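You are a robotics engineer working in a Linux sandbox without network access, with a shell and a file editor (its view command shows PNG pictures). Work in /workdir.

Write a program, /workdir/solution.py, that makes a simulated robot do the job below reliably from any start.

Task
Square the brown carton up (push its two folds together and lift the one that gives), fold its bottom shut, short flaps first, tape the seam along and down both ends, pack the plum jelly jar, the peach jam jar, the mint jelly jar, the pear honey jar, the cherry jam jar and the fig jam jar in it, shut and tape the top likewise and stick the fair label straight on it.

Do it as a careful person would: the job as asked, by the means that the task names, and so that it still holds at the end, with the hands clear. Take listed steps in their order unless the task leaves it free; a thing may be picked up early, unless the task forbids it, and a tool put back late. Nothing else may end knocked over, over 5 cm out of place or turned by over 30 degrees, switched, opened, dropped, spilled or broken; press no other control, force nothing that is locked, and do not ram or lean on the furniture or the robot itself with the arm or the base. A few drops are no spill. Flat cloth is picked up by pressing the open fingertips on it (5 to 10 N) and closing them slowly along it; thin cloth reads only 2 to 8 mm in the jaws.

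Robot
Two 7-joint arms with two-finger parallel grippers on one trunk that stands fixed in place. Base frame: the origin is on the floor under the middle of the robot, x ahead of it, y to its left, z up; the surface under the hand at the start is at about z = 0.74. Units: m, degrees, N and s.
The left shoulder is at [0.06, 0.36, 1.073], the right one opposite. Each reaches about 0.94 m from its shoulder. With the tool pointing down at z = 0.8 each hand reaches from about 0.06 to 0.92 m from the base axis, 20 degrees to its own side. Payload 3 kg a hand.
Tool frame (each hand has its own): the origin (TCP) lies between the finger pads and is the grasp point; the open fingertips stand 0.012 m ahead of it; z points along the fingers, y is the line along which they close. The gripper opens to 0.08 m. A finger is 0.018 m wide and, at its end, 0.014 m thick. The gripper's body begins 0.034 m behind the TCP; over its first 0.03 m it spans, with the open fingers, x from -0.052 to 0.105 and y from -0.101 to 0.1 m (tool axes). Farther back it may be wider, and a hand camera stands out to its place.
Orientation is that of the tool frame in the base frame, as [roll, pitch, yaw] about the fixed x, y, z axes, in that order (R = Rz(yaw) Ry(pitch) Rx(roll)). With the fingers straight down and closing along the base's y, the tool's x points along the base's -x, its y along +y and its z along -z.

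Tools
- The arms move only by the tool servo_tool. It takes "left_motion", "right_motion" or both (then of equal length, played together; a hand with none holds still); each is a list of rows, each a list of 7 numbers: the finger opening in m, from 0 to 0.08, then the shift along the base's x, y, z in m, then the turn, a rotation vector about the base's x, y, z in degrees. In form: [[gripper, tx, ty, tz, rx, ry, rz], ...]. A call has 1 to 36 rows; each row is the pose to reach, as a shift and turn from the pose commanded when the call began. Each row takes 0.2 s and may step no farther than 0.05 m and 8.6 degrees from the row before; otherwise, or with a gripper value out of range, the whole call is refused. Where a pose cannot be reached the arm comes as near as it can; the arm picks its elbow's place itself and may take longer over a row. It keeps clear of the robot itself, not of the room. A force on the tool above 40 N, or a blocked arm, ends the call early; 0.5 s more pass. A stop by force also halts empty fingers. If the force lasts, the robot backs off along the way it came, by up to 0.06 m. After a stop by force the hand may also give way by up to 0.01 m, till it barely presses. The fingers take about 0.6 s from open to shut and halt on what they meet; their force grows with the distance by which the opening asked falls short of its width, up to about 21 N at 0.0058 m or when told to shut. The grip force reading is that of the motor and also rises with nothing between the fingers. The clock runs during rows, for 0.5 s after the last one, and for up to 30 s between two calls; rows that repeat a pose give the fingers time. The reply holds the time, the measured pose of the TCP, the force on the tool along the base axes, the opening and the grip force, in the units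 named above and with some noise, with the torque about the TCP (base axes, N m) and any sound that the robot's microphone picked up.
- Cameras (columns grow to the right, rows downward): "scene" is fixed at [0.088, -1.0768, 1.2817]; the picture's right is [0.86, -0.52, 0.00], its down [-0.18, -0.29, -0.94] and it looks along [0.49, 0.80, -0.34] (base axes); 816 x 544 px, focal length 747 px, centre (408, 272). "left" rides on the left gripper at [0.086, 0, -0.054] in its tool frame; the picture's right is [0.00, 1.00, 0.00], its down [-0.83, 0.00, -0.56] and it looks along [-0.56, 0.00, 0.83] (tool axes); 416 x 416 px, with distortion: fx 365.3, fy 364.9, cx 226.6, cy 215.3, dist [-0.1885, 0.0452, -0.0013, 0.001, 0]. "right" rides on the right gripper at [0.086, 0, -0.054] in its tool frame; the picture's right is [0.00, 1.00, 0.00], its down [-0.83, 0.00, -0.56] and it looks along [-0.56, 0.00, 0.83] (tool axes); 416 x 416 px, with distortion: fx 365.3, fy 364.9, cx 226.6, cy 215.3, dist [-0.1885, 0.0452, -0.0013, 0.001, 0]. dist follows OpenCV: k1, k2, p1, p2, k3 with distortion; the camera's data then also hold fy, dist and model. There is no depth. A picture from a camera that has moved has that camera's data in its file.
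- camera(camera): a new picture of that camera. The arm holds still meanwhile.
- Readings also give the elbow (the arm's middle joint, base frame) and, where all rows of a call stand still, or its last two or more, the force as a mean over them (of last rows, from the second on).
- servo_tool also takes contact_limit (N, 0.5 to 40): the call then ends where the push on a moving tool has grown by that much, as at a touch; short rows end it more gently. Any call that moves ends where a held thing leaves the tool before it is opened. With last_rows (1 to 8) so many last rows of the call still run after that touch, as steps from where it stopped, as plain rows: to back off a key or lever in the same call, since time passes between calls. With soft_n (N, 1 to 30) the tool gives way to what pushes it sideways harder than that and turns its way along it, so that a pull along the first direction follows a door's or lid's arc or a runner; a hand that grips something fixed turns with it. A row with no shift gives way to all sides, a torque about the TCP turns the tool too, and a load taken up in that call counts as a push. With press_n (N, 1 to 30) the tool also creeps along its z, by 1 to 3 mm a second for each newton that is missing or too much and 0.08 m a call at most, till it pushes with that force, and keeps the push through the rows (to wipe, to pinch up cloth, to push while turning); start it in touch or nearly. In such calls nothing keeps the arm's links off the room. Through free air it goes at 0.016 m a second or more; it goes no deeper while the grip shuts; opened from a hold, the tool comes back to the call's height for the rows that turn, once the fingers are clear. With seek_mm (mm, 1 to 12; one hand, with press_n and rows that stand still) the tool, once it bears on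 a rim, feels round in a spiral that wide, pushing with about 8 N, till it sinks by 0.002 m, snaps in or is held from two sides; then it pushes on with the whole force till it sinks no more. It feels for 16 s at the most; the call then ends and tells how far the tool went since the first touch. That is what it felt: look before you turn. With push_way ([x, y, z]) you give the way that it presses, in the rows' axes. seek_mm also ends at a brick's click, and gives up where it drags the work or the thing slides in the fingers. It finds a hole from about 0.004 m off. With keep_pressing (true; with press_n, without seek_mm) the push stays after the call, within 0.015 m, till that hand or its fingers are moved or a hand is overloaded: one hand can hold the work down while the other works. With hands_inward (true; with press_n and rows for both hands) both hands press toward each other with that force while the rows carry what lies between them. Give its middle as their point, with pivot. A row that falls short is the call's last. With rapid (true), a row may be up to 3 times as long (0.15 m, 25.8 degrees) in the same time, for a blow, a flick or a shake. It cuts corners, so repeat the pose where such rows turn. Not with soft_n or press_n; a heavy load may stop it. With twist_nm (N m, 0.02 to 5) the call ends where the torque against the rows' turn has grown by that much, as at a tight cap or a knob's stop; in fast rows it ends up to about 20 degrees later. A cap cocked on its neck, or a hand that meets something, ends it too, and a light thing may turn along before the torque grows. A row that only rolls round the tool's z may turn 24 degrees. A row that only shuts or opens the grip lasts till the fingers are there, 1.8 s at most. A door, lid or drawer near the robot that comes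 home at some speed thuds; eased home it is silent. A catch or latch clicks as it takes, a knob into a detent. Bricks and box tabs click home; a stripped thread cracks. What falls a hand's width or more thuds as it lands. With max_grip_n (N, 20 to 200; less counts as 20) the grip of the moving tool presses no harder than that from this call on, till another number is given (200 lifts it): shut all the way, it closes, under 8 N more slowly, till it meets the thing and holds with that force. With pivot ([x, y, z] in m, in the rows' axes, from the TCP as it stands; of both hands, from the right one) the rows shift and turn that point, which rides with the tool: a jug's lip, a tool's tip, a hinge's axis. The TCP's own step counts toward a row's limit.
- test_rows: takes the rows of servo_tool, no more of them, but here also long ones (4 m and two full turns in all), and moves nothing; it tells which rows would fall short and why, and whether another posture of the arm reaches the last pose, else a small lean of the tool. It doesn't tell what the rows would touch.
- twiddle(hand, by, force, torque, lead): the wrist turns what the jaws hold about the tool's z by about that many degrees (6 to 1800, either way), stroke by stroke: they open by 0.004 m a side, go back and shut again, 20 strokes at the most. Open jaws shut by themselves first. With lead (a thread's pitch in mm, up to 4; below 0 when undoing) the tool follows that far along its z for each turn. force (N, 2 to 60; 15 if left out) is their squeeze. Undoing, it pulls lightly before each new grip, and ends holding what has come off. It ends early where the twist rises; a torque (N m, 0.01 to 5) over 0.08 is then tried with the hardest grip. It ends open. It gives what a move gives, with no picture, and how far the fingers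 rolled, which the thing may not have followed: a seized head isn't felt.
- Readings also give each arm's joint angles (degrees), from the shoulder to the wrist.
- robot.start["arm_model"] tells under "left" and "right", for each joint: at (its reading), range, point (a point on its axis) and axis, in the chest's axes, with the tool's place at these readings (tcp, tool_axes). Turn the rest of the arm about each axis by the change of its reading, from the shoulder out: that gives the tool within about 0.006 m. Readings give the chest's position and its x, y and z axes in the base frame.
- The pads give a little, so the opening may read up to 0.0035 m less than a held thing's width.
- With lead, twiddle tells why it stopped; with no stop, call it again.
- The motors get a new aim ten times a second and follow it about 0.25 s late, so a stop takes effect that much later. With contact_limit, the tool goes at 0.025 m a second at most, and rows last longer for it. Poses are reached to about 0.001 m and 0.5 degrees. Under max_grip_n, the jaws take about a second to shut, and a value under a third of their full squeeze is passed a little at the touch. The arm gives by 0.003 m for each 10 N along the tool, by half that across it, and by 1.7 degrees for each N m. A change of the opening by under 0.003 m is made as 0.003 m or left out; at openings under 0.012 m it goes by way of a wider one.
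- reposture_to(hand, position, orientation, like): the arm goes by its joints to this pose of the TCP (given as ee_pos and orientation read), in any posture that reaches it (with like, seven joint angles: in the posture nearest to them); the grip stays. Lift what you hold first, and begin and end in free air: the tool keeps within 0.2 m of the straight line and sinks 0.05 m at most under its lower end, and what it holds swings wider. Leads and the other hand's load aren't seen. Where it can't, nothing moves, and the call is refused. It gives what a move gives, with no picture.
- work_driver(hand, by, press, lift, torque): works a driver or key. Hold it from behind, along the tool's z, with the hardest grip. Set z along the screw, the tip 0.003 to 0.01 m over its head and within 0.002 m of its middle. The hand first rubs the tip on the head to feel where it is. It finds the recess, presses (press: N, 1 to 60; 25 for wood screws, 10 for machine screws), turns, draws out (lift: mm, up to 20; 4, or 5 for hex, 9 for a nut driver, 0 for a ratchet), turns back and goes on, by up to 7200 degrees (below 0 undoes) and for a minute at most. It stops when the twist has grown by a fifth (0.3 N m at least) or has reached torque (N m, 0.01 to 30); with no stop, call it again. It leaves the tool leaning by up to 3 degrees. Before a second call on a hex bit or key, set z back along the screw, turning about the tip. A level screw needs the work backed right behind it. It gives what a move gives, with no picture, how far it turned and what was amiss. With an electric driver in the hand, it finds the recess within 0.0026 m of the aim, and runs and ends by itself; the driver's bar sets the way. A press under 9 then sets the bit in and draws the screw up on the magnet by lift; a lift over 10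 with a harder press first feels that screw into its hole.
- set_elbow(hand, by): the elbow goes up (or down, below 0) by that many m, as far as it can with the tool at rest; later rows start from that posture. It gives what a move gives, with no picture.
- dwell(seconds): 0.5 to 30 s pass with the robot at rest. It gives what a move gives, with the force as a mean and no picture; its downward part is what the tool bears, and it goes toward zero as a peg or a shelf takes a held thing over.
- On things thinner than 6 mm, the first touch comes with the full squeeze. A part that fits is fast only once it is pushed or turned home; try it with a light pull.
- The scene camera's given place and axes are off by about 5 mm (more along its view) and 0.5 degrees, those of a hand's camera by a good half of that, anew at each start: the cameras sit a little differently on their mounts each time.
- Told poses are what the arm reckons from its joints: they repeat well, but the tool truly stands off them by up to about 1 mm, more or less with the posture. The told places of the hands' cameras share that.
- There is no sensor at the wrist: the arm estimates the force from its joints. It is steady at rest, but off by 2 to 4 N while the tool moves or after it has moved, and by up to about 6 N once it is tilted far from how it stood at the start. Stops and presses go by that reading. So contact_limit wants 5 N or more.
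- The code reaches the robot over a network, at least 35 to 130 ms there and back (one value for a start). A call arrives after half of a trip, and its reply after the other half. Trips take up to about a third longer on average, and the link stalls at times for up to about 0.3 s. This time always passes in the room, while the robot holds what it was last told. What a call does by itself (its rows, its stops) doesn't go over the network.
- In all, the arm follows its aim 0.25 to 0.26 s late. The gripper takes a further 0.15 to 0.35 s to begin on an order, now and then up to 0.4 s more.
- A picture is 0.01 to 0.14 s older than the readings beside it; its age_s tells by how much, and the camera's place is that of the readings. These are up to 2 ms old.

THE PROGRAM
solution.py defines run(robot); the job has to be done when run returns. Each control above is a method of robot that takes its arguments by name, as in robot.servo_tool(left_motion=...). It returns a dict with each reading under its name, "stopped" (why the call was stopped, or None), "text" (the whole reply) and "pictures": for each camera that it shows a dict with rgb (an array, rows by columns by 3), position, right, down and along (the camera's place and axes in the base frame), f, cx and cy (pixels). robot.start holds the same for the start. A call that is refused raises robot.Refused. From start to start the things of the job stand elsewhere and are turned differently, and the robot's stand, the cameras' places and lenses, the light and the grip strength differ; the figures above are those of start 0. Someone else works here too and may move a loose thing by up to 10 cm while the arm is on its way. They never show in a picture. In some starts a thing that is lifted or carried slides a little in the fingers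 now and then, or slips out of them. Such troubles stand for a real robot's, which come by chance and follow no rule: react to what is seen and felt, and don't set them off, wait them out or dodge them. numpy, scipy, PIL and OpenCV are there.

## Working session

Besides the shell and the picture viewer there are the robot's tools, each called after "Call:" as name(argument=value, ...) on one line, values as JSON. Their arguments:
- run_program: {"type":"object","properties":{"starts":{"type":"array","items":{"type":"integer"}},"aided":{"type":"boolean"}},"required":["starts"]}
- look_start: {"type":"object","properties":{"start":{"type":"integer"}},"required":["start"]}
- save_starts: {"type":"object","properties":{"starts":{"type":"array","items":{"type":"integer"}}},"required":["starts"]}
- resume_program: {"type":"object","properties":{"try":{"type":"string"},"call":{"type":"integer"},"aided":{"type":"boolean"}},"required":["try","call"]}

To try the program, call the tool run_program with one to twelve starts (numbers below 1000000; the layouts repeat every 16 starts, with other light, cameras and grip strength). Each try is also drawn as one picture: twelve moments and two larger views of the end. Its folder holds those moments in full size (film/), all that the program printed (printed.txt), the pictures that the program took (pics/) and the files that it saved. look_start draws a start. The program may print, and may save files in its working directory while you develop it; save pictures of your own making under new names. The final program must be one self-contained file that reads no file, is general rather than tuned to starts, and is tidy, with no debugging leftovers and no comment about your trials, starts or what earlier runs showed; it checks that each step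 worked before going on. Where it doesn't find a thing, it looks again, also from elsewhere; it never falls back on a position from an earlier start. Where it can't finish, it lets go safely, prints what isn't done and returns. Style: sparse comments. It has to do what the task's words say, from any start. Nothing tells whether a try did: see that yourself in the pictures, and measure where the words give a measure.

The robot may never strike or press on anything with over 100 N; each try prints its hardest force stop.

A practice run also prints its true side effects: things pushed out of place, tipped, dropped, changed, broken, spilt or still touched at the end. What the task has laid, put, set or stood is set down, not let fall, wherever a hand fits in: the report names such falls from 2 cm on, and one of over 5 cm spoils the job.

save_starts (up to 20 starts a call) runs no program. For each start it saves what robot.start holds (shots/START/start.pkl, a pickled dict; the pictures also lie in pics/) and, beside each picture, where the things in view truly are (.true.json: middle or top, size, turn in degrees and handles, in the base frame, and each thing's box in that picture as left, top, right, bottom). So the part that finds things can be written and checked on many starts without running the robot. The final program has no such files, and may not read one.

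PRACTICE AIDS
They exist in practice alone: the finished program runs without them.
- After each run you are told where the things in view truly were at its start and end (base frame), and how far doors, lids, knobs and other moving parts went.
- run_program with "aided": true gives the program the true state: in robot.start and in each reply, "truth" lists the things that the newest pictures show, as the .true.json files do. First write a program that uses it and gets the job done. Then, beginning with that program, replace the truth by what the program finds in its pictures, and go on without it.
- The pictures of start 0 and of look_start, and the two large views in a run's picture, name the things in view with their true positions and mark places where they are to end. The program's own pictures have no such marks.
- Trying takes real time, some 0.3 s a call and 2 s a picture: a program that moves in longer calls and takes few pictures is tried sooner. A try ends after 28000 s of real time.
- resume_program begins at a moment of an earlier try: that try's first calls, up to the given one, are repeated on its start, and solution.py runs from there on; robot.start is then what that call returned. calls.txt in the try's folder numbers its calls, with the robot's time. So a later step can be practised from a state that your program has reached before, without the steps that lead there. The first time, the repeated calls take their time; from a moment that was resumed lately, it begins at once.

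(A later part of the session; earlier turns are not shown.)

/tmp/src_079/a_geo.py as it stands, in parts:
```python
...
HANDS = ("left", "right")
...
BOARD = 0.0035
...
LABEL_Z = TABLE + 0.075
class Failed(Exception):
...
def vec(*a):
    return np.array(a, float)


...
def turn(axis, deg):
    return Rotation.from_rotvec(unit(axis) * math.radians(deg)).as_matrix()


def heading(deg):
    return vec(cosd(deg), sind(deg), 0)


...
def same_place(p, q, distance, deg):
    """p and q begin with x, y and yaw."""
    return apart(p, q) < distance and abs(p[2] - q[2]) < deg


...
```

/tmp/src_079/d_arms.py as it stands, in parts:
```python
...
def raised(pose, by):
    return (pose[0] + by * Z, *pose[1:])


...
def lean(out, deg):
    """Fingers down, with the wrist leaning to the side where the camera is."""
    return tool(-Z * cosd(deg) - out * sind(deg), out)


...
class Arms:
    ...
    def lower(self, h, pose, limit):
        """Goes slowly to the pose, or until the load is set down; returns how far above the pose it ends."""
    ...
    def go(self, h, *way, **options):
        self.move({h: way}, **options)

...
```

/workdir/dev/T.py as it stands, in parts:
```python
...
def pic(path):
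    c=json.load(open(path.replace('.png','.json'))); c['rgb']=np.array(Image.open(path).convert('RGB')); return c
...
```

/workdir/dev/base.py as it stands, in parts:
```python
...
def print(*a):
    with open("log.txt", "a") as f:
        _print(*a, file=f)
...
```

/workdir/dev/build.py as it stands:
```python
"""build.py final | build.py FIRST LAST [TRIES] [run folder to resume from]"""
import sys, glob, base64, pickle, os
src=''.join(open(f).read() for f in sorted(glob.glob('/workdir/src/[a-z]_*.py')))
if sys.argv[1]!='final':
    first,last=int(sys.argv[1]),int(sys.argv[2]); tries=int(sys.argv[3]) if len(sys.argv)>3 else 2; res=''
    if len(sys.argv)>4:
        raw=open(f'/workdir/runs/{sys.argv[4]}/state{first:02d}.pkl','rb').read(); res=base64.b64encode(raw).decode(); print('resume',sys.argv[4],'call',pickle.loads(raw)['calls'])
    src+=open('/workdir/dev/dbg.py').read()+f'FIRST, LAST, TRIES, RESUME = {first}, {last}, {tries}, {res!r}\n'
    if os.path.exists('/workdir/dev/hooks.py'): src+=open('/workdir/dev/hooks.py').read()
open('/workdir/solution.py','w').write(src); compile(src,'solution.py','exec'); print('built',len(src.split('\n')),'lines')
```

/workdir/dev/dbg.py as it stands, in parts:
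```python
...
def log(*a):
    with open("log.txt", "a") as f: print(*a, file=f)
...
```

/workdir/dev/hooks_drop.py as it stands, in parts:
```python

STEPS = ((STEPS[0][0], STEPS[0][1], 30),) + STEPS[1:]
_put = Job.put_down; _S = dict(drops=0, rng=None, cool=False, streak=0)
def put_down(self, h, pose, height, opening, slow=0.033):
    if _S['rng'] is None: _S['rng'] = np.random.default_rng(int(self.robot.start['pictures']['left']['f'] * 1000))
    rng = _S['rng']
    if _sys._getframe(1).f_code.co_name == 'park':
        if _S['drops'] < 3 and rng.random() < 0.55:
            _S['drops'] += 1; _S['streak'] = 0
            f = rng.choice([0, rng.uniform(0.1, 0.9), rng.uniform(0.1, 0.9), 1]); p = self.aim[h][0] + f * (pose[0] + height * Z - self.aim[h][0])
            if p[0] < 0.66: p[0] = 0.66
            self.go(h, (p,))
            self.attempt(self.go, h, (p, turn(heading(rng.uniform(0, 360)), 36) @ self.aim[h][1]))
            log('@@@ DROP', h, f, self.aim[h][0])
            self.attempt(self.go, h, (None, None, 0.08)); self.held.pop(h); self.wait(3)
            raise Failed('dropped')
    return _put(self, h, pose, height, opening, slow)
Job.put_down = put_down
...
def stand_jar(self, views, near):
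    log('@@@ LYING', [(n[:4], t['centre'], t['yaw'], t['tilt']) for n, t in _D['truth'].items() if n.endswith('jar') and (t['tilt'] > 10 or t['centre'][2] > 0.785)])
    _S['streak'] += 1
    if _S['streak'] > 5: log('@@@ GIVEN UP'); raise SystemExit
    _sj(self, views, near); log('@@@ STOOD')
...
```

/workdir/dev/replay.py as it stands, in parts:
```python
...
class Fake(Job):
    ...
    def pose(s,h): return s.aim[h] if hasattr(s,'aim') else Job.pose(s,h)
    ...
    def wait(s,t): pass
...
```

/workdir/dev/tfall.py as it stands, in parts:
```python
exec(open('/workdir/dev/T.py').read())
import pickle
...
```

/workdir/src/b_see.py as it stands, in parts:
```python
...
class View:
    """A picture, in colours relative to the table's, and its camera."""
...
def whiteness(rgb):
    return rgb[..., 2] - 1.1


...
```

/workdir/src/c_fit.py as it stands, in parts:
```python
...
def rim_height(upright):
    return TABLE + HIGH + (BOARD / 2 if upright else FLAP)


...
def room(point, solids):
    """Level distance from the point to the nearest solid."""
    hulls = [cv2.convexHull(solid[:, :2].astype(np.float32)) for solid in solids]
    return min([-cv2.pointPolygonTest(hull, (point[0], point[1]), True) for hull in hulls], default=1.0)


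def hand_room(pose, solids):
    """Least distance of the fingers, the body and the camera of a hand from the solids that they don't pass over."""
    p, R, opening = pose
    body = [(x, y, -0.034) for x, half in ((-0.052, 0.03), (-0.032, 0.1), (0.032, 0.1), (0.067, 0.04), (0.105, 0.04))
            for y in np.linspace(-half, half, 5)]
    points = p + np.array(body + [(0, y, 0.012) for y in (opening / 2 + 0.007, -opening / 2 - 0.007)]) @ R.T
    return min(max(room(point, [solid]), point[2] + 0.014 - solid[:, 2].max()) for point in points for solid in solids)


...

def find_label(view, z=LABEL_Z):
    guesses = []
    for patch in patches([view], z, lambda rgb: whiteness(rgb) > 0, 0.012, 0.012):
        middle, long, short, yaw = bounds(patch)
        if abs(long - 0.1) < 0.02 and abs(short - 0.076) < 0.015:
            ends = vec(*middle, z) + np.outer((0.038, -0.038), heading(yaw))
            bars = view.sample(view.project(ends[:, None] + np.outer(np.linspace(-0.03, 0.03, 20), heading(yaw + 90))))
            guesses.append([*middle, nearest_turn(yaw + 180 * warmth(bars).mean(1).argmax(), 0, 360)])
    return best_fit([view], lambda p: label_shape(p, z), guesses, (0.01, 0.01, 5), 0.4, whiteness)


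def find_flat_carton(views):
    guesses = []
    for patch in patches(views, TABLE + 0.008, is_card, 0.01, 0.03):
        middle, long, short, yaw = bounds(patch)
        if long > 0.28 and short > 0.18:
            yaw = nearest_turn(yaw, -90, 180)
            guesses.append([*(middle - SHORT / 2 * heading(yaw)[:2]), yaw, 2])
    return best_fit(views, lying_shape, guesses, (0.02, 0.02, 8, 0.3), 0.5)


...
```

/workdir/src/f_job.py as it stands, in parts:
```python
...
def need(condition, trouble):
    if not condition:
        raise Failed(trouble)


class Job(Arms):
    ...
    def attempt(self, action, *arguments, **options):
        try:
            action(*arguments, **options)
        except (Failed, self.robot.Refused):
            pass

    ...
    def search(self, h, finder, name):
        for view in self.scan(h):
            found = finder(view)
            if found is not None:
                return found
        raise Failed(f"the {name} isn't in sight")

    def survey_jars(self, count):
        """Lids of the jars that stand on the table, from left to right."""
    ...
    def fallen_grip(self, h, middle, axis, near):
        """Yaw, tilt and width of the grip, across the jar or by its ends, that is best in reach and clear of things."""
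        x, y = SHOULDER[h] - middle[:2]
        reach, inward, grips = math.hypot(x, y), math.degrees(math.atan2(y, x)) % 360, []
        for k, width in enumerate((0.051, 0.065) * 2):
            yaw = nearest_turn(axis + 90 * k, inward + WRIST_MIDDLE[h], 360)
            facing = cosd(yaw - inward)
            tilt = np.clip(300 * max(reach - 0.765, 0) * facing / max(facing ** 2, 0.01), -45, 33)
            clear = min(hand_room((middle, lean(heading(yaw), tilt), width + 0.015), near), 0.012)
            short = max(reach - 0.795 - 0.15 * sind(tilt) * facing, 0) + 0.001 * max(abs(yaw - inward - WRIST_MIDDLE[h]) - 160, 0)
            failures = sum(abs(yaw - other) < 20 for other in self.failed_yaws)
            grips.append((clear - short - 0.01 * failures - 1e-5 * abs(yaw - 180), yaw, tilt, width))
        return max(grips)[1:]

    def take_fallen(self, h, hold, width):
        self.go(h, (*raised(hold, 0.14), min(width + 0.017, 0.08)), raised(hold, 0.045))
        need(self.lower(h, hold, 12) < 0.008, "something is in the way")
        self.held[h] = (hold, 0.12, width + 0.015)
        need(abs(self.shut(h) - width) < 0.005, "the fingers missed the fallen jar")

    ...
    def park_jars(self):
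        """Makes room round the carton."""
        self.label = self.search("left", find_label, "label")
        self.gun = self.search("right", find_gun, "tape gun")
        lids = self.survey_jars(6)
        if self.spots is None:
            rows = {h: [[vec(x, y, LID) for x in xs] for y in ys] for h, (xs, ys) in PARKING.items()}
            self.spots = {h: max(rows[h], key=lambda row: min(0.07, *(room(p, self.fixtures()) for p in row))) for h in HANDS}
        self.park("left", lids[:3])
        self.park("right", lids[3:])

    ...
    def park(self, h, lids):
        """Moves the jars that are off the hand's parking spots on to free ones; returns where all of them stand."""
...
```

View /workdir/v/a.png

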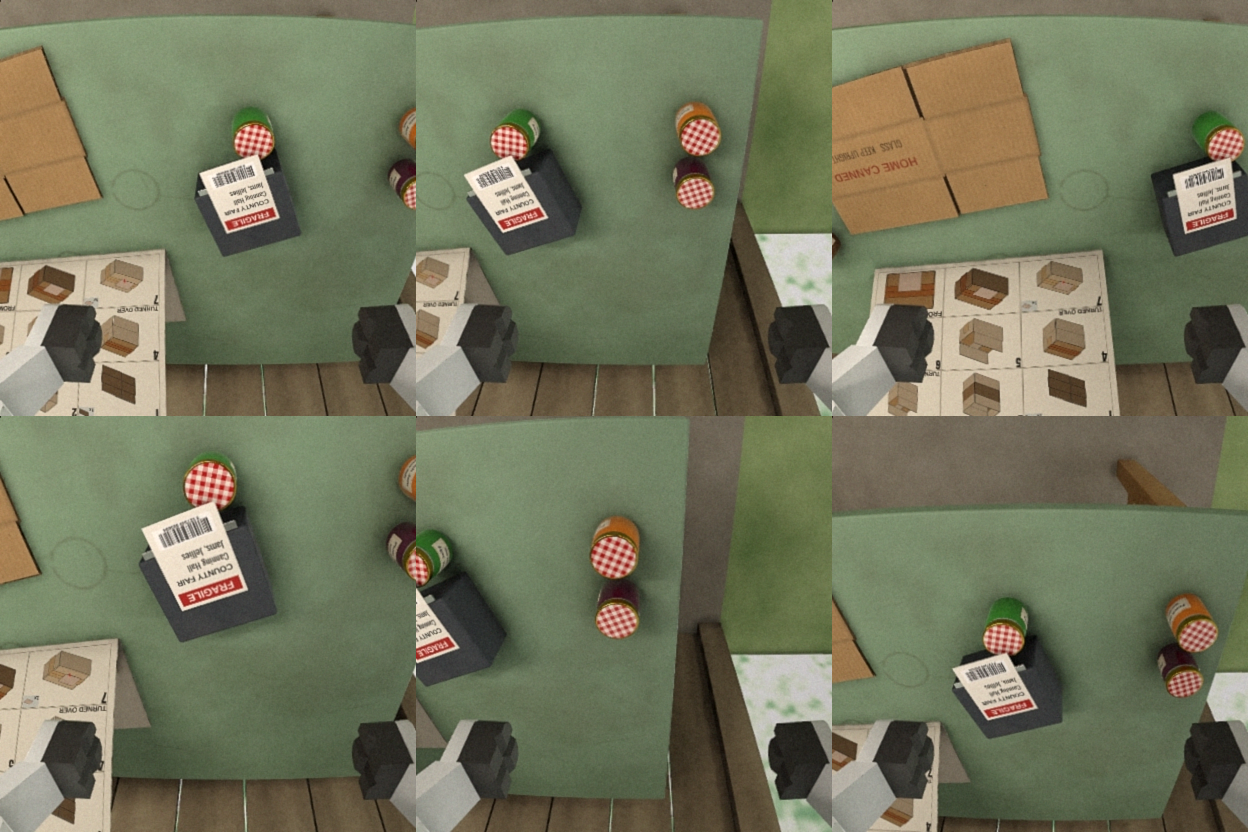

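```bash
cd /workdir; python - <<'E'
def sub(f,a,b):
    s=open(f).read(); assert s.count(a)==1,(f,a,s.count(a)); open(f,'w').write(s.replace(a,b))
c='src/c_fit.py'; j='src/f_job.py'
sub(c,'''def hand_room(pose, solids):
    """Least distance of the fingers, the body and the camera of a hand from the solids that they don't pass over."""''','''def hindrance(pose, solids):
    """How deep the fingers, the body or the camera of a hand would sink into the solids."""''')
sub(c,'''    return min(max(room(point, [solid]), point[2] + 0.014 - solid[:, 2].max()) for point in points for solid in solids)
''','''    return max(np.clip(1.5 - room(point, [solid]) / 0.008, 0, 1) * (solid[:, 2].max() - point[2])
               for point in points for solid in solids)
''')
sub(j,'''            tilt = np.clip(300 * max(reach - 0.765, 0) * facing / max(facing ** 2, 0.01), -45, 33)
            clear = min(hand_room((middle, lean(heading(yaw), tilt), width + 0.015), near), 0.012)
''','''            tilt = np.clip(360 * max(reach - 0.78, 0) * facing / max(facing ** 2, 0.01), -45, 33)
            depth = hindrance((middle, lean(heading(yaw), tilt), width + 0.015), near)
''')
sub(j,'''            grips.append((clear - short - 0.01 * failures - 1e-5 * abs(yaw - 180), yaw, tilt, width))
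        return max(grips)[1:]''','''            grips.append((depth + 2 * short + 0.015 * failures + 1e-5 * abs(yaw - 180), yaw, tilt, width))
        return min(grips)[1:]''')
sub(j,'''min(width + 0.017, 0.08)), raised(hold, 0.045))
        need(self.lower(h, hold, 12) < 0.008, "something is in the way")''','''min(width + 0.017, 0.08)), raised(hold, 0.065))
        need(self.lower(h, hold, 12) < 0.012, "something is in the way")''')
sub(c,'whiteness(rgb) > 0, 0.012, 0.012)','whiteness(rgb) > 0, 0.012, 0.028)')
E
cat > /tmp/tlab.py <<'E'
exec(open('/workdir/dev/T.py').read())
import os
src=open('/workdir/src/c_fit.py').read()
exec(src[src.index('def find_label'):src.index('def find_flat_carton')].replace('find_label','old_label').replace('0.012, 0.028','0.012, 0.012'))
d='runs/090_start184/pics/'
fs=sorted(f for f in os.listdir(d) if f.endswith('left.png'))
g=View(pic(d+fs[1])).gain
for f in fs[-6:]: v=View(pic(d+f),g); print(f,find_label(v),old_label(v))
cnt={}
for d in sorted(glob.glob('/workdir/runs/089_start*')+glob.glob('/workdir/runs/088_start*')+glob.glob('/workdir/runs/075_start*')+glob.glob('/workdir/runs/072_start*')+glob.glob('/workdir/runs/079_start*')):
    for h in HANDS:
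        fs=sorted(glob.glob(d+f'/pics/*_{h}.png'))[1:]
        if not fs: continue
        g=View(pic(fs[0])).gain
        for f,z in ([(f,LABEL_Z) for f in fs[:3]+fs[-1:]] if h=='left' else [(fs[-1],rim_height(True)+BOARD/2)]):
            v=View(pic(f),g); a,b=find_label(v,z),old_label(v,z)
            k=(h,a is not None,b is not None); cnt[k]=cnt.get(k,0)+1
            if (a is None)!=(b is None) or (a is not None and not same_place(a,b,0.001,0.5)): print(f[14:],a,b)
print(cnt)
E
python /tmp/tlab.py
```

```text
774_left.png [ 0.7592  0.268  20.1144] None
776_left.png [ 0.7583  0.2698 19.8645] None
778_left.png [ 0.7586  0.2654 20.0745] None
780_left.png [ 0.76    0.2687 20.0042] None
782_left.png None None
784_left.png [ 0.757   0.269  19.7117] None
072_start121/pics/506_right.png [ 0.6913 -0.0648 -8.6055] [ 0.6911 -0.0666 -8.5138]
079_start151/pics/011_left.png [ 0.8073  0.2904 24.1897] [ 0.8072  0.2902 23.6487]
088_start151/pics/002_left.png [ 0.8067  0.2923 24.4802] [ 0.8066  0.2923 23.9402]
088_start151/pics/523_left.png [ 0.807   0.2923 23.6729] None
088_start2042/pics/002_left.png [0.7819 0.2678 0.6108] [0.7819 0.2678 0.0396]
{('left', True, True): 142, ('left', False, False): 49, ('right', True, True): 42, ('right', False, False): 6, ('left', True, False): 1}
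```

```bash
cd /workdir; python - <<'E'
def sub(f,a,b):
    s=open(f).read(); assert s.count(a)==1,(f,a,s.count(a)); open(f,'w').write(s.replace(a,b))
j='src/f_job.py'
sub(j,'''        self.label = self.search("left", find_label, "label")
        self.gun = self.search("right", find_gun, "tape gun")
        lids = self.survey_jars(6)
        if self.spots is None:
            rows =''','''        if self.spots is None:
            self.label = self.search("left", find_label, "label")
            self.gun = self.search("right", find_gun, "tape gun")
            rows =''')
sub(j,'''        self.park("left", lids[:3])
''','''        lids = self.survey_jars(6)
        self.park("left", lids[:3])
''')
f='dev/hooks_drop.py'
s=open(f).read()
a=s.index("    if _S['rng'] is None"); b=s.index("    return _put(")
s=s[:a]+'''    if _S['rng'] is None: _S['rng'] = np.random.default_rng(int(np.asarray(self.robot.start['pictures']['left']['rgb']).sum()))
    rng = _S['rng']
    if _sys._getframe(1).f_code.co_name == 'park':
        p0 = self.aim[h][0]
        if h == 'right' and not _S.get('staged'):
            _S['staged'] = True; _S['streak'] = 0
            roll = vec(*self.gun[:2], 0) + turn(Z, self.gun[2]) @ vec(0.107, 0.027, 0)
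            p = vec(min(roll[0] + 0.125, 0.9), roll[1] + rng.uniform(0.03, 0.09) + max(roll[0] - 0.8, 0), 0.87)
            self.go(h, (vec(*p[:2], 0.92), self.aim[h][1] if p0[0] > 0.82 else turn(Y, -35) @ self.aim[h][1]))
            self.attempt(self.go, h, (p, turn(X, rng.choice([-50, 50])) @ self.aim[h][1]))
            log('@@@ STAGED', self.aim[h][0], roll)
            self.attempt(self.go, h, (None, None, 0.08)); self.held.pop(h); self.wait(3)
            raise Failed('dropped')
        if _S.get(h, 0) < 1 + (h == 'left') and rng.random() < 0.6:
            _S[h] = _S.get(h, 0) + 1; _S['streak'] = 0
            f = rng.choice([0, 0, rng.uniform(0.1, 0.5), rng.uniform(0.6, 1)]); p = p0 + f * (pose[0] + height * Z - p0)
            if p[0] < 0.66: p[0] = 0.66
            self.go(h, (p,))
            self.attempt(self.go, h, (p, turn(heading(rng.uniform(0, 360)), 42) @ self.aim[h][1]))
            log('@@@ DROP', h, f, self.aim[h][0])
            self.attempt(self.go, h, (None, None, 0.08)); self.held.pop(h); self.wait(3)
            raise Failed('dropped')
'''+s[b:]
s=s.replace("_S['streak'] > 5","_S['streak'] > 4").replace("STEPS[0][1], 30)","STEPS[0][1], 18)")
open(f,'w').write(s)
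E
cp dev/hooks_drop.py dev/hooks.py; python dev/build.py 0 0 30; rm dev/hooks.py
```

```text
built 1674 lines
```

Call:
run_program(starts=[184,179,176,178,180,185], aided=true)

```text
start 184: the program ran to its end; ended at 379 s after 258 calls; force stops 0; side effects: none; picture: runs/091_start184/film.png
truly, at the start (base frame, m): brown carton middle [0.712, -0.067, 0.742], turned -79.0 degrees; plum jelly jar middle [0.632, 0.163, 0.772], turned -55.0 degrees; brown carton inside top [0.673, -0.075, 0.816], turned -79.0 degrees; peach jam jar middle [0.744, 0.148, 0.772], turned -56.0 degrees; mint jelly jar middle [0.852, 0.136, 0.772], turned -85.0 degrees; pear honey jar middle [0.655, -0.356, 0.772], turned -138.0 degrees; cherry jam jar middle [0.755, -0.353, 0.772], turned -88.0 degrees; fig jam jar middle [0.898, -0.348, 0.772], turned -107.0 degrees; fair label middle [0.762, 0.269, 0.815], turned -70.0 degrees; label feeder middle [0.793, 0.28, 0.777], turned -70.0 degrees; brown carton back bottom flap middle [0.658, -0.225, 0.751], turned to 0.0 degrees (shut 90.0, open 0.0); brown carton right bottom flap middle [0.668, -0.256, 0.744], turned to -0.0 degrees (shut 90.0, open 0.0); brown carton front bottom flap middle [0.631, -0.083, 0.742], turned to 0.0 degrees (shut 90.0, open 0.0); brown carton left bottom flap middle [0.628, -0.05, 0.748], turned to 0.0 degrees (shut 90.0, open 0.0); brown carton back wall middle [0.739, -0.209, 0.751], turned to 178.0 degrees (shut 90.0, open 0.0); brown carton right wall middle [0.745, -0.242, 0.744], turned to 2.0 degrees (shut 90.0, open 0.0)
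truly, at the end (base frame, m): plum jelly jar middle [0.763, 0.52, 0.772], turned -36.0 degrees; peach jam jar middle [0.683, 0.52, 0.772], turned 3.0 degrees; mint jelly jar middle [0.604, 0.52, 0.772], turned -69.0 degrees; pear honey jar middle [0.594, -0.719, 0.772], turned -133.0 degrees; cherry jam jar middle [0.744, -0.72, 0.772], turned -80.0 degrees; fig jam jar middle [0.668, -0.72, 0.772], turned -108.0 degrees; fair label middle [0.762, 0.269, 0.815], turned -70.0 degrees; red tape gun middle [0.749, -0.523, 0.769], turned -16.0 degrees
truly, parts that move: brown carton back bottom flap turns from 90 (shut) to 0 (open) degrees: 0 at the start, 0 to 0 on the way, 0 at the end; brown carton right bottom flap turns from 90 (shut) to 0 (open) degrees: -0 at the start, -0 to -0 on the way, -0 at the end; brown carton front bottom flap turns from 90 (shut) to 0 (open) degrees: 0 at the start, 0 to 0 on the way, 0 at the end; brown carton left bottom flap turns from 90 (shut) to 0 (open) degrees: 0 at the start, 0 to 0 on the way, 0 at the end; brown carton back wall turns from 90 (shut) to 0 (open) degrees: 178 at the start, 178 to 178 on the way, 178 at the end; brown carton right wall turns from 90 (shut) to 0 (open) degrees: 2 at the start, 2 to 2 on the way, 2 at the end; brown carton left wall turns from 90 (shut) to 0 (open) degrees: 2 at the start, 2 to 2 on the way, 2 at the end; brown carton left top flap turns from 90 (shut) to 0 (open) degrees: 0 at the start, 0 to 0 on the way, 0 at the end
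trouble 0: the fingers missed a jar
trouble 0: dropped
trouble 0: a jar had fallen over
trouble 0: dropped
trouble 0: dropped
trouble 0: dropped

start 179: the program ran to its end; ended at 423 s after 288 calls; force stops 0; side effects: none; picture: runs/091_start179/film.png
truly, at the start (base frame, m): brown carton middle [0.739, -0.021, 0.742], turned -103.0 degrees; plum jelly jar middle [0.649, 0.18, 0.772], turned -40.0 degrees; brown carton inside top [0.701, -0.012, 0.816], turned -103.0 degrees; peach jam jar middle [0.764, 0.143, 0.772], turned -53.0 degrees; mint jelly jar middle [0.873, 0.166, 0.772], turned -63.0 degrees; pear honey jar middle [0.631, -0.362, 0.772], turned -118.0 degrees; cherry jam jar middle [0.754, -0.315, 0.772], turned -97.0 degrees; fig jam jar middle [0.876, -0.304, 0.772], turned -99.0 degrees; fair label middle [0.773, 0.3, 0.815], turned -62.0 degrees; label feeder middle [0.802, 0.315, 0.777], turned -62.0 degrees; brown carton left bottom flap middle [0.67, 0.028, 0.748], turned to 0.0 degrees (shut 90.0, open 0.0); brown carton right bottom flap middle [0.622, -0.176, 0.744], turned to -0.0 degrees (shut 90.0, open 0.0); brown carton back bottom flap middle [0.626, -0.143, 0.751], turned to 0.0 degrees (shut 90.0, open 0.0); brown carton left wall middle [0.747, 0.01, 0.748], turned to 2.0 degrees (shut 90.0, open 0.0); brown carton front bottom flap middle [0.659, -0.002, 0.742], turned to 0.0 degrees (shut 90.0, open 0.0); brown carton right wall middle [0.699, -0.194, 0.744], turned to 2.0 degrees (shut 90.0, open 0.0)
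truly, at the end (base frame, m): brown carton middle [0.739, -0.021, 0.742], turned -103.0 degrees; plum jelly jar middle [0.759, 0.519, 0.772], turned -9.0 degrees; brown carton inside top [0.701, -0.012, 0.816], turned -103.0 degrees; peach jam jar middle [0.678, 0.52, 0.772], turned -34.0 degrees; mint jelly jar middle [0.598, 0.519, 0.772], turned -49.0 degrees; pear honey jar middle [0.597, -0.721, 0.772], turned -122.0 degrees; cherry jam jar middle [0.747, -0.72, 0.772], turned -36.0 degrees; fig jam jar middle [0.671, -0.72, 0.772], turned -103.0 degrees; fair label middle [0.773, 0.3, 0.815], turned -62.0 degrees; red tape gun middle [0.82, -0.504, 0.769], turned -9.0 degrees
truly, parts that move: brown carton left bottom flap turns from 90 (shut) to 0 (open) degrees: 0 at the start, 0 to 0 on the way, 0 at the end; brown carton right bottom flap turns from 90 (shut) to 0 (open) degrees: -0 at the start, -0 to -0 on the way, -0 at the end; brown carton back bottom flap turns from 90 (shut) to 0 (open) degrees: 0 at the start, 0 to 0 on the way, 0 at the end; brown carton left wall turns from 90 (shut) to 0 (open) degrees: 2 at the start, 2 to 2 on the way, 2 at the end; brown carton front bottom flap turns from 90 (shut) to 0 (open) degrees: 0 at the start, 0 to 0 on the way, 0 at the end; brown carton right wall turns from 90 (shut) to 0 (open) degrees: 2 at the start, 2 to 2 on the way, 2 at the end; brown carton back wall turns from 90 (shut) to 0 (open) degrees: 178 at the start, 178 to 178 on the way, 178 at the end; brown carton back top flap turns from 90 (shut) to 0 (open) degrees: 0 at the start, 0 to 0 on the way, 0 at the end
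trouble 0: dropped
trouble 0: stopped in row 5 (left hand): the held thing left the tool; the commanded pose is now the measured o
trouble 0: a jar had fallen over
trouble 0: dropped
trouble 0: a jar isn't where it was
trouble 0: dropped
trouble 0: dropped

start 176: the program ran to its end; ended at 469 s after 320 calls; force stops 0; side effects: none; picture: runs/091_start176/film.png
truly, at the start (base frame, m): brown carton middle [0.719, 0.002, 0.742], turned -93.0 degrees; plum jelly jar middle [0.672, 0.185, 0.772], turned -42.0 degrees; brown carton inside top [0.679, 0.004, 0.816], turned -93.0 degrees; peach jam jar middle [0.768, 0.168, 0.772], turned -33.0 degrees; mint jelly jar middle [0.875, 0.124, 0.772], turned -79.0 degrees; pear honey jar middle [0.666, -0.368, 0.772], turned -82.0 degrees; cherry jam jar middle [0.765, -0.307, 0.772], turned -82.0 degrees; fig jam jar middle [0.758, -0.384, 0.772], turned -98.0 degrees; fair label middle [0.89, 0.277, 0.815], turned -66.0 degrees; brown carton right bottom flap middle [0.632, -0.171, 0.744], turned to -0.0 degrees (shut 90.0, open 0.0); brown carton back bottom flap middle [0.63, -0.139, 0.751], turned to 0.0 degrees (shut 90.0, open 0.0); brown carton right wall middle [0.711, -0.175, 0.744], turned to 2.0 degrees (shut 90.0, open 0.0); brown carton back wall middle [0.712, -0.142, 0.751], turned to 178.0 degrees (shut 90.0, open 0.0); brown carton right top flap middle [0.789, -0.179, 0.744], turned to -0.0 degrees (shut 90.0, open 0.0); brown carton back top flap middle [0.795, -0.146, 0.751], turned to 0.0 degrees (shut 90.0, open 0.0); red tape gun middle [0.729, -0.516, 0.769], turned -7.0 degrees
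truly, at the end (base frame, m): brown carton middle [0.719, 0.002, 0.742], turned -93.0 degrees; plum jelly jar middle [0.755, 0.52, 0.772], turned -21.0 degrees; brown carton inside top [0.679, 0.004, 0.816], turned -93.0 degrees; peach jam jar middle [0.675, 0.52, 0.772], turned -18.0 degrees; mint jelly jar middle [0.594, 0.52, 0.772], turned -62.0 degrees; pear honey jar middle [0.602, -0.721, 0.772], turned -77.0 degrees; cherry jam jar middle [0.676, -0.72, 0.772], turned 150.0 degrees; fig jam jar middle [0.751, -0.721, 0.772], turned -126.0 degrees; fair label middle [0.89, 0.277, 0.815], turned -66.0 degrees; red tape gun middle [0.729, -0.516, 0.769], turned -7.0 degrees
truly, parts that move: brown carton right bottom flap turns from 90 (shut) to 0 (open) degrees: -0 at the start, -0 to -0 on the way, -0 at the end; brown carton back bottom flap turns from 90 (shut) to 0 (open) degrees: 0 at the start, 0 to 0 on the way, 0 at the end; brown carton right wall turns from 90 (shut) to 0 (open) degrees: 2 at the start, 2 to 2 on the way, 2 at the end; brown carton back wall turns from 90 (shut) to 0 (open) degrees: 178 at the start, 178 to 178 on the way, 178 at the end; brown carton right top flap turns from 90 (shut) to 0 (open) degrees: -0 at the start, -0 to -0 on the way, -0 at the end; brown carton back top flap turns from 90 (shut) to 0 (open) degrees: 0 at the start, 0 to 0 on the way, 0 at the end; brown carton left bottom flap turns from 90 (shut) to 0 (open) degrees: 0 at the start, 0 to 0 on the way, 0 at the end; brown carton left wall turns from 90 (shut) to 0 (open) degrees: 2 at the start, 2 to 2 on the way, 2 at the end
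trouble 0: dropped
trouble 0: a jar had fallen over
trouble 0: dropped
trouble 0: dropped
trouble 0: dropped
trouble 0: the fingers missed a jar
trouble 0: a jar had fallen over

start 178: the program ran to its end; ended at 425 s after 292 calls; force stops 0; side effects: none; picture: runs/091_start178/film.png
truly, at the start (base frame, m): brown carton middle [0.685, -0.031, 0.742], turned -81.0 degrees; plum jelly jar middle [0.648, 0.153, 0.772], turned -34.0 degrees; brown carton inside top [0.646, -0.037, 0.816], turned -81.0 degrees; peach jam jar middle [0.764, 0.15, 0.772], turned -50.0 degrees; mint jelly jar middle [0.853, 0.153, 0.772], turned -96.0 degrees; pear honey jar middle [0.644, -0.349, 0.772], turned -134.0 degrees; cherry jam jar middle [0.747, -0.308, 0.772], turned -104.0 degrees; fig jam jar middle [0.859, -0.342, 0.772], turned -105.0 degrees; fair label middle [0.7, 0.273, 0.815], turned -69.0 degrees; label feeder middle [0.731, 0.285, 0.777], turned -69.0 degrees; brown carton right bottom flap middle [0.635, -0.218, 0.744], turned to -0.0 degrees (shut 90.0, open 0.0); brown carton back bottom flap middle [0.626, -0.187, 0.751], turned to 0.0 degrees (shut 90.0, open 0.0); brown carton back wall middle [0.708, -0.174, 0.751], turned to 178.0 degrees (shut 90.0, open 0.0); red tape gun middle [0.815, -0.485, 0.769], turned 4.0 degrees; brown carton back top flap middle [0.79, -0.161, 0.751], turned to 0.0 degrees (shut 90.0, open 0.0); brown carton left wall middle [0.68, 0.001, 0.748], turned to 2.0 degrees (shut 90.0, open 0.0)
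truly, at the end (base frame, m): brown carton middle [0.683, -0.031, 0.742], turned -80.0 degrees; plum jelly jar middle [0.761, 0.52, 0.772], turned 11.0 degrees; brown carton inside top [0.644, -0.038, 0.816], turned -80.0 degrees; peach jam jar middle [0.681, 0.52, 0.772], turned -33.0 degrees; mint jelly jar middle [0.602, 0.52, 0.772], turned -45.0 degrees; pear honey jar middle [0.599, -0.72, 0.772], turned -128.0 degrees; cherry jam jar middle [0.747, -0.72, 0.772], turned -170.0 degrees; fig jam jar middle [0.671, -0.721, 0.772], turned -106.0 degrees; fair label middle [0.7, 0.273, 0.815], turned -69.0 degrees; red tape gun middle [0.815, -0.485, 0.769], turned 4.0 degrees; label feeder middle [0.731, 0.285, 0.777], turned -69.0 degrees
truly, parts that move: brown carton right bottom flap turns from 90 (shut) to 0 (open) degrees: -0 at the start, -0 to 0.2 on the way, 0.2 at the end; brown carton back bottom flap turns from 90 (shut) to 0 (open) degrees: 0 at the start, 0 to 0.1 on the way, 0.1 at the end; brown carton back wall turns from 90 (shut) to 0 (open) degrees: 178 at the start, 178 to 178 on the way, 178 at the end; brown carton back top flap turns from 90 (shut) to 0 (open) degrees: 0 at the start, 0 to 0.3 on the way, 0.3 at the end; brown carton left wall turns from 90 (shut) to 0 (open) degrees: 2 at the start, 2 to 2 on the way, 2 at the end; brown carton front bottom flap turns from 90 (shut) to 0 (open) degrees: 0 at the start, 0 to 0.3 on the way, 0.3 at the end; brown carton left bottom flap turns from 90 (shut) to 0 (open) degrees: 0 at the start, 0 to 0.1 on the way, 0.1 at the end; brown carton left top flap turns from 90 (shut) to 0 (open) degrees: 0 at the start, -0.2 to 0 on the way, -0.2 at the end
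trouble 0: dropped
trouble 0: dropped
trouble 0: dropped
trouble 0: stopped in row 3 (right hand): the held thing left the tool; the commanded pose is now the measured 
trouble 0: dropped
trouble 0: stopped in row 5 (right hand): the held thing left the tool; the commanded pose is now the measured 
trouble 0: a jar had fallen over

start 180: the program ran to its end; ended at 253 s after 171 calls; force stops 0; side effects: none; picture: runs/091_start180/film.png
truly, at the start (base frame, m): brown carton middle [0.756, -0.047, 0.742], turned -83.0 degrees; plum jelly jar middle [0.643, 0.131, 0.772], turned -72.0 degrees; brown carton inside top [0.717, -0.052, 0.816], turned -83.0 degrees; peach jam jar middle [0.735, 0.136, 0.772], turned -49.0 degrees; mint jelly jar middle [0.846, 0.132, 0.772], turned -64.0 degrees; pear honey jar middle [0.632, -0.333, 0.772], turned -85.0 degrees; cherry jam jar middle [0.734, -0.338, 0.772], turned -129.0 degrees; fig jam jar middle [0.84, -0.372, 0.772], turned -98.0 degrees; fair label middle [0.774, 0.278, 0.815], turned -71.0 degrees; brown carton right bottom flap middle [0.7, -0.233, 0.744], turned to -0.0 degrees (shut 90.0, open 0.0); brown carton back bottom flap middle [0.692, -0.201, 0.751], turned to 0.0 degrees (shut 90.0, open 0.0); brown carton back wall middle [0.774, -0.191, 0.751], turned to 178.0 degrees (shut 90.0, open 0.0); red tape gun middle [0.758, -0.495, 0.769], turned 0.0 degrees; brown carton front bottom flap middle [0.674, -0.058, 0.742], turned to 0.0 degrees (shut 90.0, open 0.0); brown carton left bottom flap middle [0.674, -0.025, 0.748], turned to 0.0 degrees (shut 90.0, open 0.0); brown carton back top flap middle [0.856, -0.181, 0.751], turned to 0.0 degrees (shut 90.0, open 0.0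)
truly, at the end (base frame, m): brown carton middle [0.756, -0.047, 0.742], turned -83.0 degrees; plum jelly jar middle [0.759, 0.521, 0.772], turned -52.0 degrees; brown carton inside top [0.717, -0.052, 0.816], turned -83.0 degrees; peach jam jar middle [0.679, 0.52, 0.772], turned -31.0 degrees; mint jelly jar middle [0.598, 0.52, 0.772], turned -48.0 degrees; pear honey jar middle [0.591, -0.719, 0.772], turned -84.0 degrees; cherry jam jar middle [0.744, -0.719, 0.772], turned -89.0 degrees; fig jam jar middle [0.668, -0.719, 0.772], turned -98.0 degrees; fair label middle [0.774, 0.278, 0.815], turned -71.0 degrees; red tape gun middle [0.758, -0.495, 0.769], turned 0.0 degrees
truly, parts that move: brown carton right bottom flap turns from 90 (shut) to 0 (open) degrees: -0 at the start, -0 to -0 on the way, -0 at the end; brown carton back bottom flap turns from 90 (shut) to 0 (open) degrees: 0 at the start, 0 to 0 on the way, 0 at the end; brown carton back wall turns from 90 (shut) to 0 (open) degrees: 178 at the start, 178 to 178 on the way, 178 at the end; brown carton front bottom flap turns from 90 (shut) to 0 (open) degrees: 0 at the start, 0 to 0 on the way, 0 at the end; brown carton left bottom flap turns from 90 (shut) to 0 (open) degrees: 0 at the start, 0 to 0 on the way, 0 at the end; brown carton back top flap turns from 90 (shut) to 0 (open) degrees: 0 at the start, 0 to 0 on the way, 0 at the end; brown carton left wall turns from 90 (shut) to 0 (open) degrees: 2 at the start, 2 to 2 on the way, 2 at the end; brown carton left top flap turns from 90 (shut) to 0 (open) degrees: 0 at the start, 0 to 0 on the way, 0 at the end
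trouble 0: dropped
trouble 0: dropped
trouble 0: dropped
trouble 0: dropped

start 185: the program ran to its end; ended at 405 s after 283 calls; force stops 0; side effects: none; picture: runs/091_start185/film.png
truly, at the start (base frame, m): brown carton middle [0.75, -0.028, 0.742], turned -90.0 degrees; plum jelly jar middle [0.68, 0.143, 0.772], turned -65.0 degrees; brown carton inside top [0.71, -0.028, 0.816], turned -90.0 degrees; peach jam jar middle [0.766, 0.143, 0.772], turned -52.0 degrees; mint jelly jar middle [0.852, 0.143, 0.772], turned -74.0 degrees; pear honey jar middle [0.68, -0.343, 0.772], turned -120.0 degrees; cherry jam jar middle [0.766, -0.343, 0.772], turned -102.0 degrees; fig jam jar middle [0.852, -0.343, 0.772], turned -115.0 degrees; fair label middle [0.778, 0.27, 0.815], turned -90.0 degrees; brown carton back bottom flap middle [0.667, -0.173, 0.751], turned to 0.0 degrees (shut 90.0, open 0.0); brown carton left bottom flap middle [0.671, 0.005, 0.748], turned to 0.0 degrees (shut 90.0, open 0.0); brown carton right bottom flap middle [0.671, -0.205, 0.744], turned to -0.0 degrees (shut 90.0, open 0.0); brown carton front bottom flap middle [0.667, -0.028, 0.742], turned to 0.0 degrees (shut 90.0, open 0.0); label feeder middle [0.811, 0.27, 0.777], turned -90.0 degrees; brown carton left wall middle [0.75, 0.005, 0.748], turned to 2.0 degrees (shut 90.0, open 0.0); brown carton back wall middle [0.75, -0.173, 0.751], turned to 178.0 degrees (shut 90.0, open 0.0)
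truly, at the end (base frame, m): brown carton middle [0.75, -0.028, 0.742], turned -90.0 degrees; plum jelly jar middle [0.759, 0.521, 0.772], turned -46.0 degrees; brown carton inside top [0.71, -0.028, 0.816], turned -90.0 degrees; peach jam jar middle [0.678, 0.521, 0.772], turned -34.0 degrees; mint jelly jar middle [0.597, 0.521, 0.772], turned -58.0 degrees; pear honey jar middle [0.592, -0.72, 0.772], turned -115.0 degrees; cherry jam jar middle [0.745, -0.72, 0.772], turned -102.0 degrees; fig jam jar middle [0.669, -0.72, 0.772], turned 54.0 degrees; fair label middle [0.778, 0.27, 0.815], turned -90.0 degrees; red tape gun middle [0.756, -0.482, 0.769], turned 1.0 degrees
truly, parts that move: brown carton back bottom flap turns from 90 (shut) to 0 (open) degrees: 0 at the start, 0 to 0 on the way, 0 at the end; brown carton left bottom flap turns from 90 (shut) to 0 (open) degrees: 0 at the start, 0 to 0 on the way, 0 at the end; brown carton right bottom flap turns from 90 (shut) to 0 (open) degrees: -0 at the start, -0 to -0 on the way, -0 at the end; brown carton front bottom flap turns from 90 (shut) to 0 (open) degrees: 0 at the start, 0 to 0 on the way, 0 at the end; brown carton left wall turns from 90 (shut) to 0 (open) degrees: 2 at the start, 2 to 2 on the way, 2 at the end; brown carton back wall turns from 90 (shut) to 0 (open) degrees: 178 at the start, 178 to 178 on the way, 178 at the end; brown carton left top flap turns from 90 (shut) to 0 (open) degrees: 0 at the start, 0 to 0 on the way, 0 at the end; brown carton front top flap turns from 90 (shut) to 0 (open) degrees: 0 at the start, 0 to 0 on the way, 0 at the end
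trouble 0: dropped
trouble 0: dropped
trouble 0: a jar had fallen over
trouble 0: something is in the way
trouble 0: something is in the way
trouble 0: something is in the way
trouble 0: something is in the way
trouble 0: something is in the way
```

```bash
cd /workdir; for s in 184 179 176 178 180 185; do echo == $s; grep -E "@@@|TROUBLE" runs/091_start$s/log.txt | grep -v "dropped\|had fallen\|DROP" | cut -c1-130 | sed 's/!!! TROUBLE in making room round the carton/!!/' | uniq | head -24; done; grep -B4 "something is in" runs/091_start185/log.txt | grep "^#" | cut -c1-130 | head -8; grep -A8 STAGED runs/091_start185/log.txt | grep MOVED | head -2
```

```text
== 184
!!: the fingers missed a jar
@@@ LYING [('peac', [0.684, 0.319, 0.766], -119.0, 90)]
@@@ GRIP [0.682  0.3225 0.775 ] 160 [160.009   0.      0.051]
@@@ STOOD
@@@ STAGED [ 0.9    -0.4651  0.87  ] [ 0.7877 -0.5267  0.    ]
== 179
@@@ LYING [('plum', [0.645, 0.183, 0.766], -97.0, 90)]
@@@ GRIP [0.6462 0.184  0.775 ] 169 [169.292   0.      0.051]
!!: stopped in row 5 (left hand): the held thing left the tool; the commanded pose is now
@@@ LYING [('plum', [0.657, 0.182, 0.766], -108.0, 90)]
@@@ GRIP [0.6574 0.1856 0.775 ] 161 [160.817   0.      0.051]
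@@@ STOOD
!!: a jar isn't where it was
@@@ STAGED [ 0.9    -0.3674  0.87  ] [ 0.8561 -0.4998  0.    ]
== 176
@@@ LYING [('plum', [0.66, 0.191, 0.766], -116.0, 90)]
@@@ GRIP [0.6636 0.1944 0.775 ] 150 [150.112   0.      0.051]
@@@ STOOD
@@@ STAGED [ 0.8863 -0.4345  0.87  ] [ 0.7613 -0.5069  0.    ]
!!: the fingers missed a jar
@@@ LYING [('cher', [0.7, -0.614, 0.765], 106.0, 90)]
@@@ GRIP [ 0.6971 -0.6065  0.775 ] 199 [198.785   0.      0.051]
@@@ STOOD
== 178
@@@ STAGED [ 0.9   -0.368  0.87 ] [ 0.8543 -0.4766  0.    ]
!!: stopped in row 3 (right hand): the held thing left the tool; the commanded pose is no
@@@ LYING [('cher', [0.685, -0.334, 0.766], -43.0, 90)]
@@@ GRIP [ 0.6834 -0.3332  0.775 ] 230 [139.937   0.      0.065]
!!: stopped in row 5 (right hand): the held thing left the tool; the commanded pose is no
@@@ LYING [('cher', [0.686, -0.354, 0.766], -36.0, 90)]
@@@ GRIP [ 0.6843 -0.3545  0.775 ] 232 [142.099   0.      0.065]
@@@ STOOD
== 180
@@@ STAGED [ 0.9    -0.4095  0.87  ] [ 0.7985 -0.4879  0.    ]
== 185
@@@ STAGED [ 0.9    -0.4212  0.87  ] [ 0.8078 -0.4701  0.    ]
@@@ LYING [('fig ', [0.866, -0.37, 0.766], -28.0, 90)]
@@@ GRIP [ 0.8625 -0.3717  0.775 ] 60 [149.873   9.31    0.065]
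@@@ STOOD
!!: something is in the way
#172 255s take_jar:966<park:1049 | r [0.907,-0.432,0.901] F[-1,2,0] o0.0741 g0 m44/2  C[0.75,-0.028,0.742] -90.0/0 btf:0 bw:178 rb
#174 257s take_jar:969<park:1049 | r [0.947,-0.434,0.827] F[-4,-2,-1] o0.0741 g0 m21/4  C[0.75,-0.028,0.742] -90.0/0 bbf:0 btf:0 b
#175 259s lower:617<take_jar:970 | r [0.947,-0.433,0.81] F[-4,-1,4] o0.0741 g0 m17/4  C[0.75,-0.028,0.742] -90.0/0 bbf:0 btf:0 bw:
#192 279s take_jar:966<park:1049 | r [0.907,-0.43,0.9] F[-1,-1,0] o0.0739 g0 m44/2  C[0.75,-0.028,0.742] -90.0/0 btf:0 bw:178 rbf:
#194 281s take_jar:969<park:1049 | r [0.946,-0.434,0.827] F[-4,-1,0] o0.0739 g0 m21/4  C[0.75,-0.028,0.742] -90.0/0 bbf:0 btf:0 bw
#195 283s lower:617<take_jar:970 | r [0.945,-0.433,0.809] F[-4,0,4] o0.0739 g0 m17/4  C[0.75,-0.028,0.742] -90.0/0 bbf:0 btf:0 bw:
#212 307s take_jar:966<park:1049 | r [0.907,-0.433,0.901] F[-3,0,0] o0.0739 g0 m44/2  C[0.75,-0.028,0.742] -90.0/0 btf:0 bw:178 rb
#214 309s take_jar:969<park:1049 | r [0.947,-0.434,0.827] F[-3,-1,-1] o0.0739 g0 m21/4  C[0.75,-0.028,0.742] -90.0/0 bbf:0 btf:0 b
    MOVED pear honey jar [ 0.913 -0.438  0.857] -> [ 0.942 -0.43   0.772] -120.0 0
```

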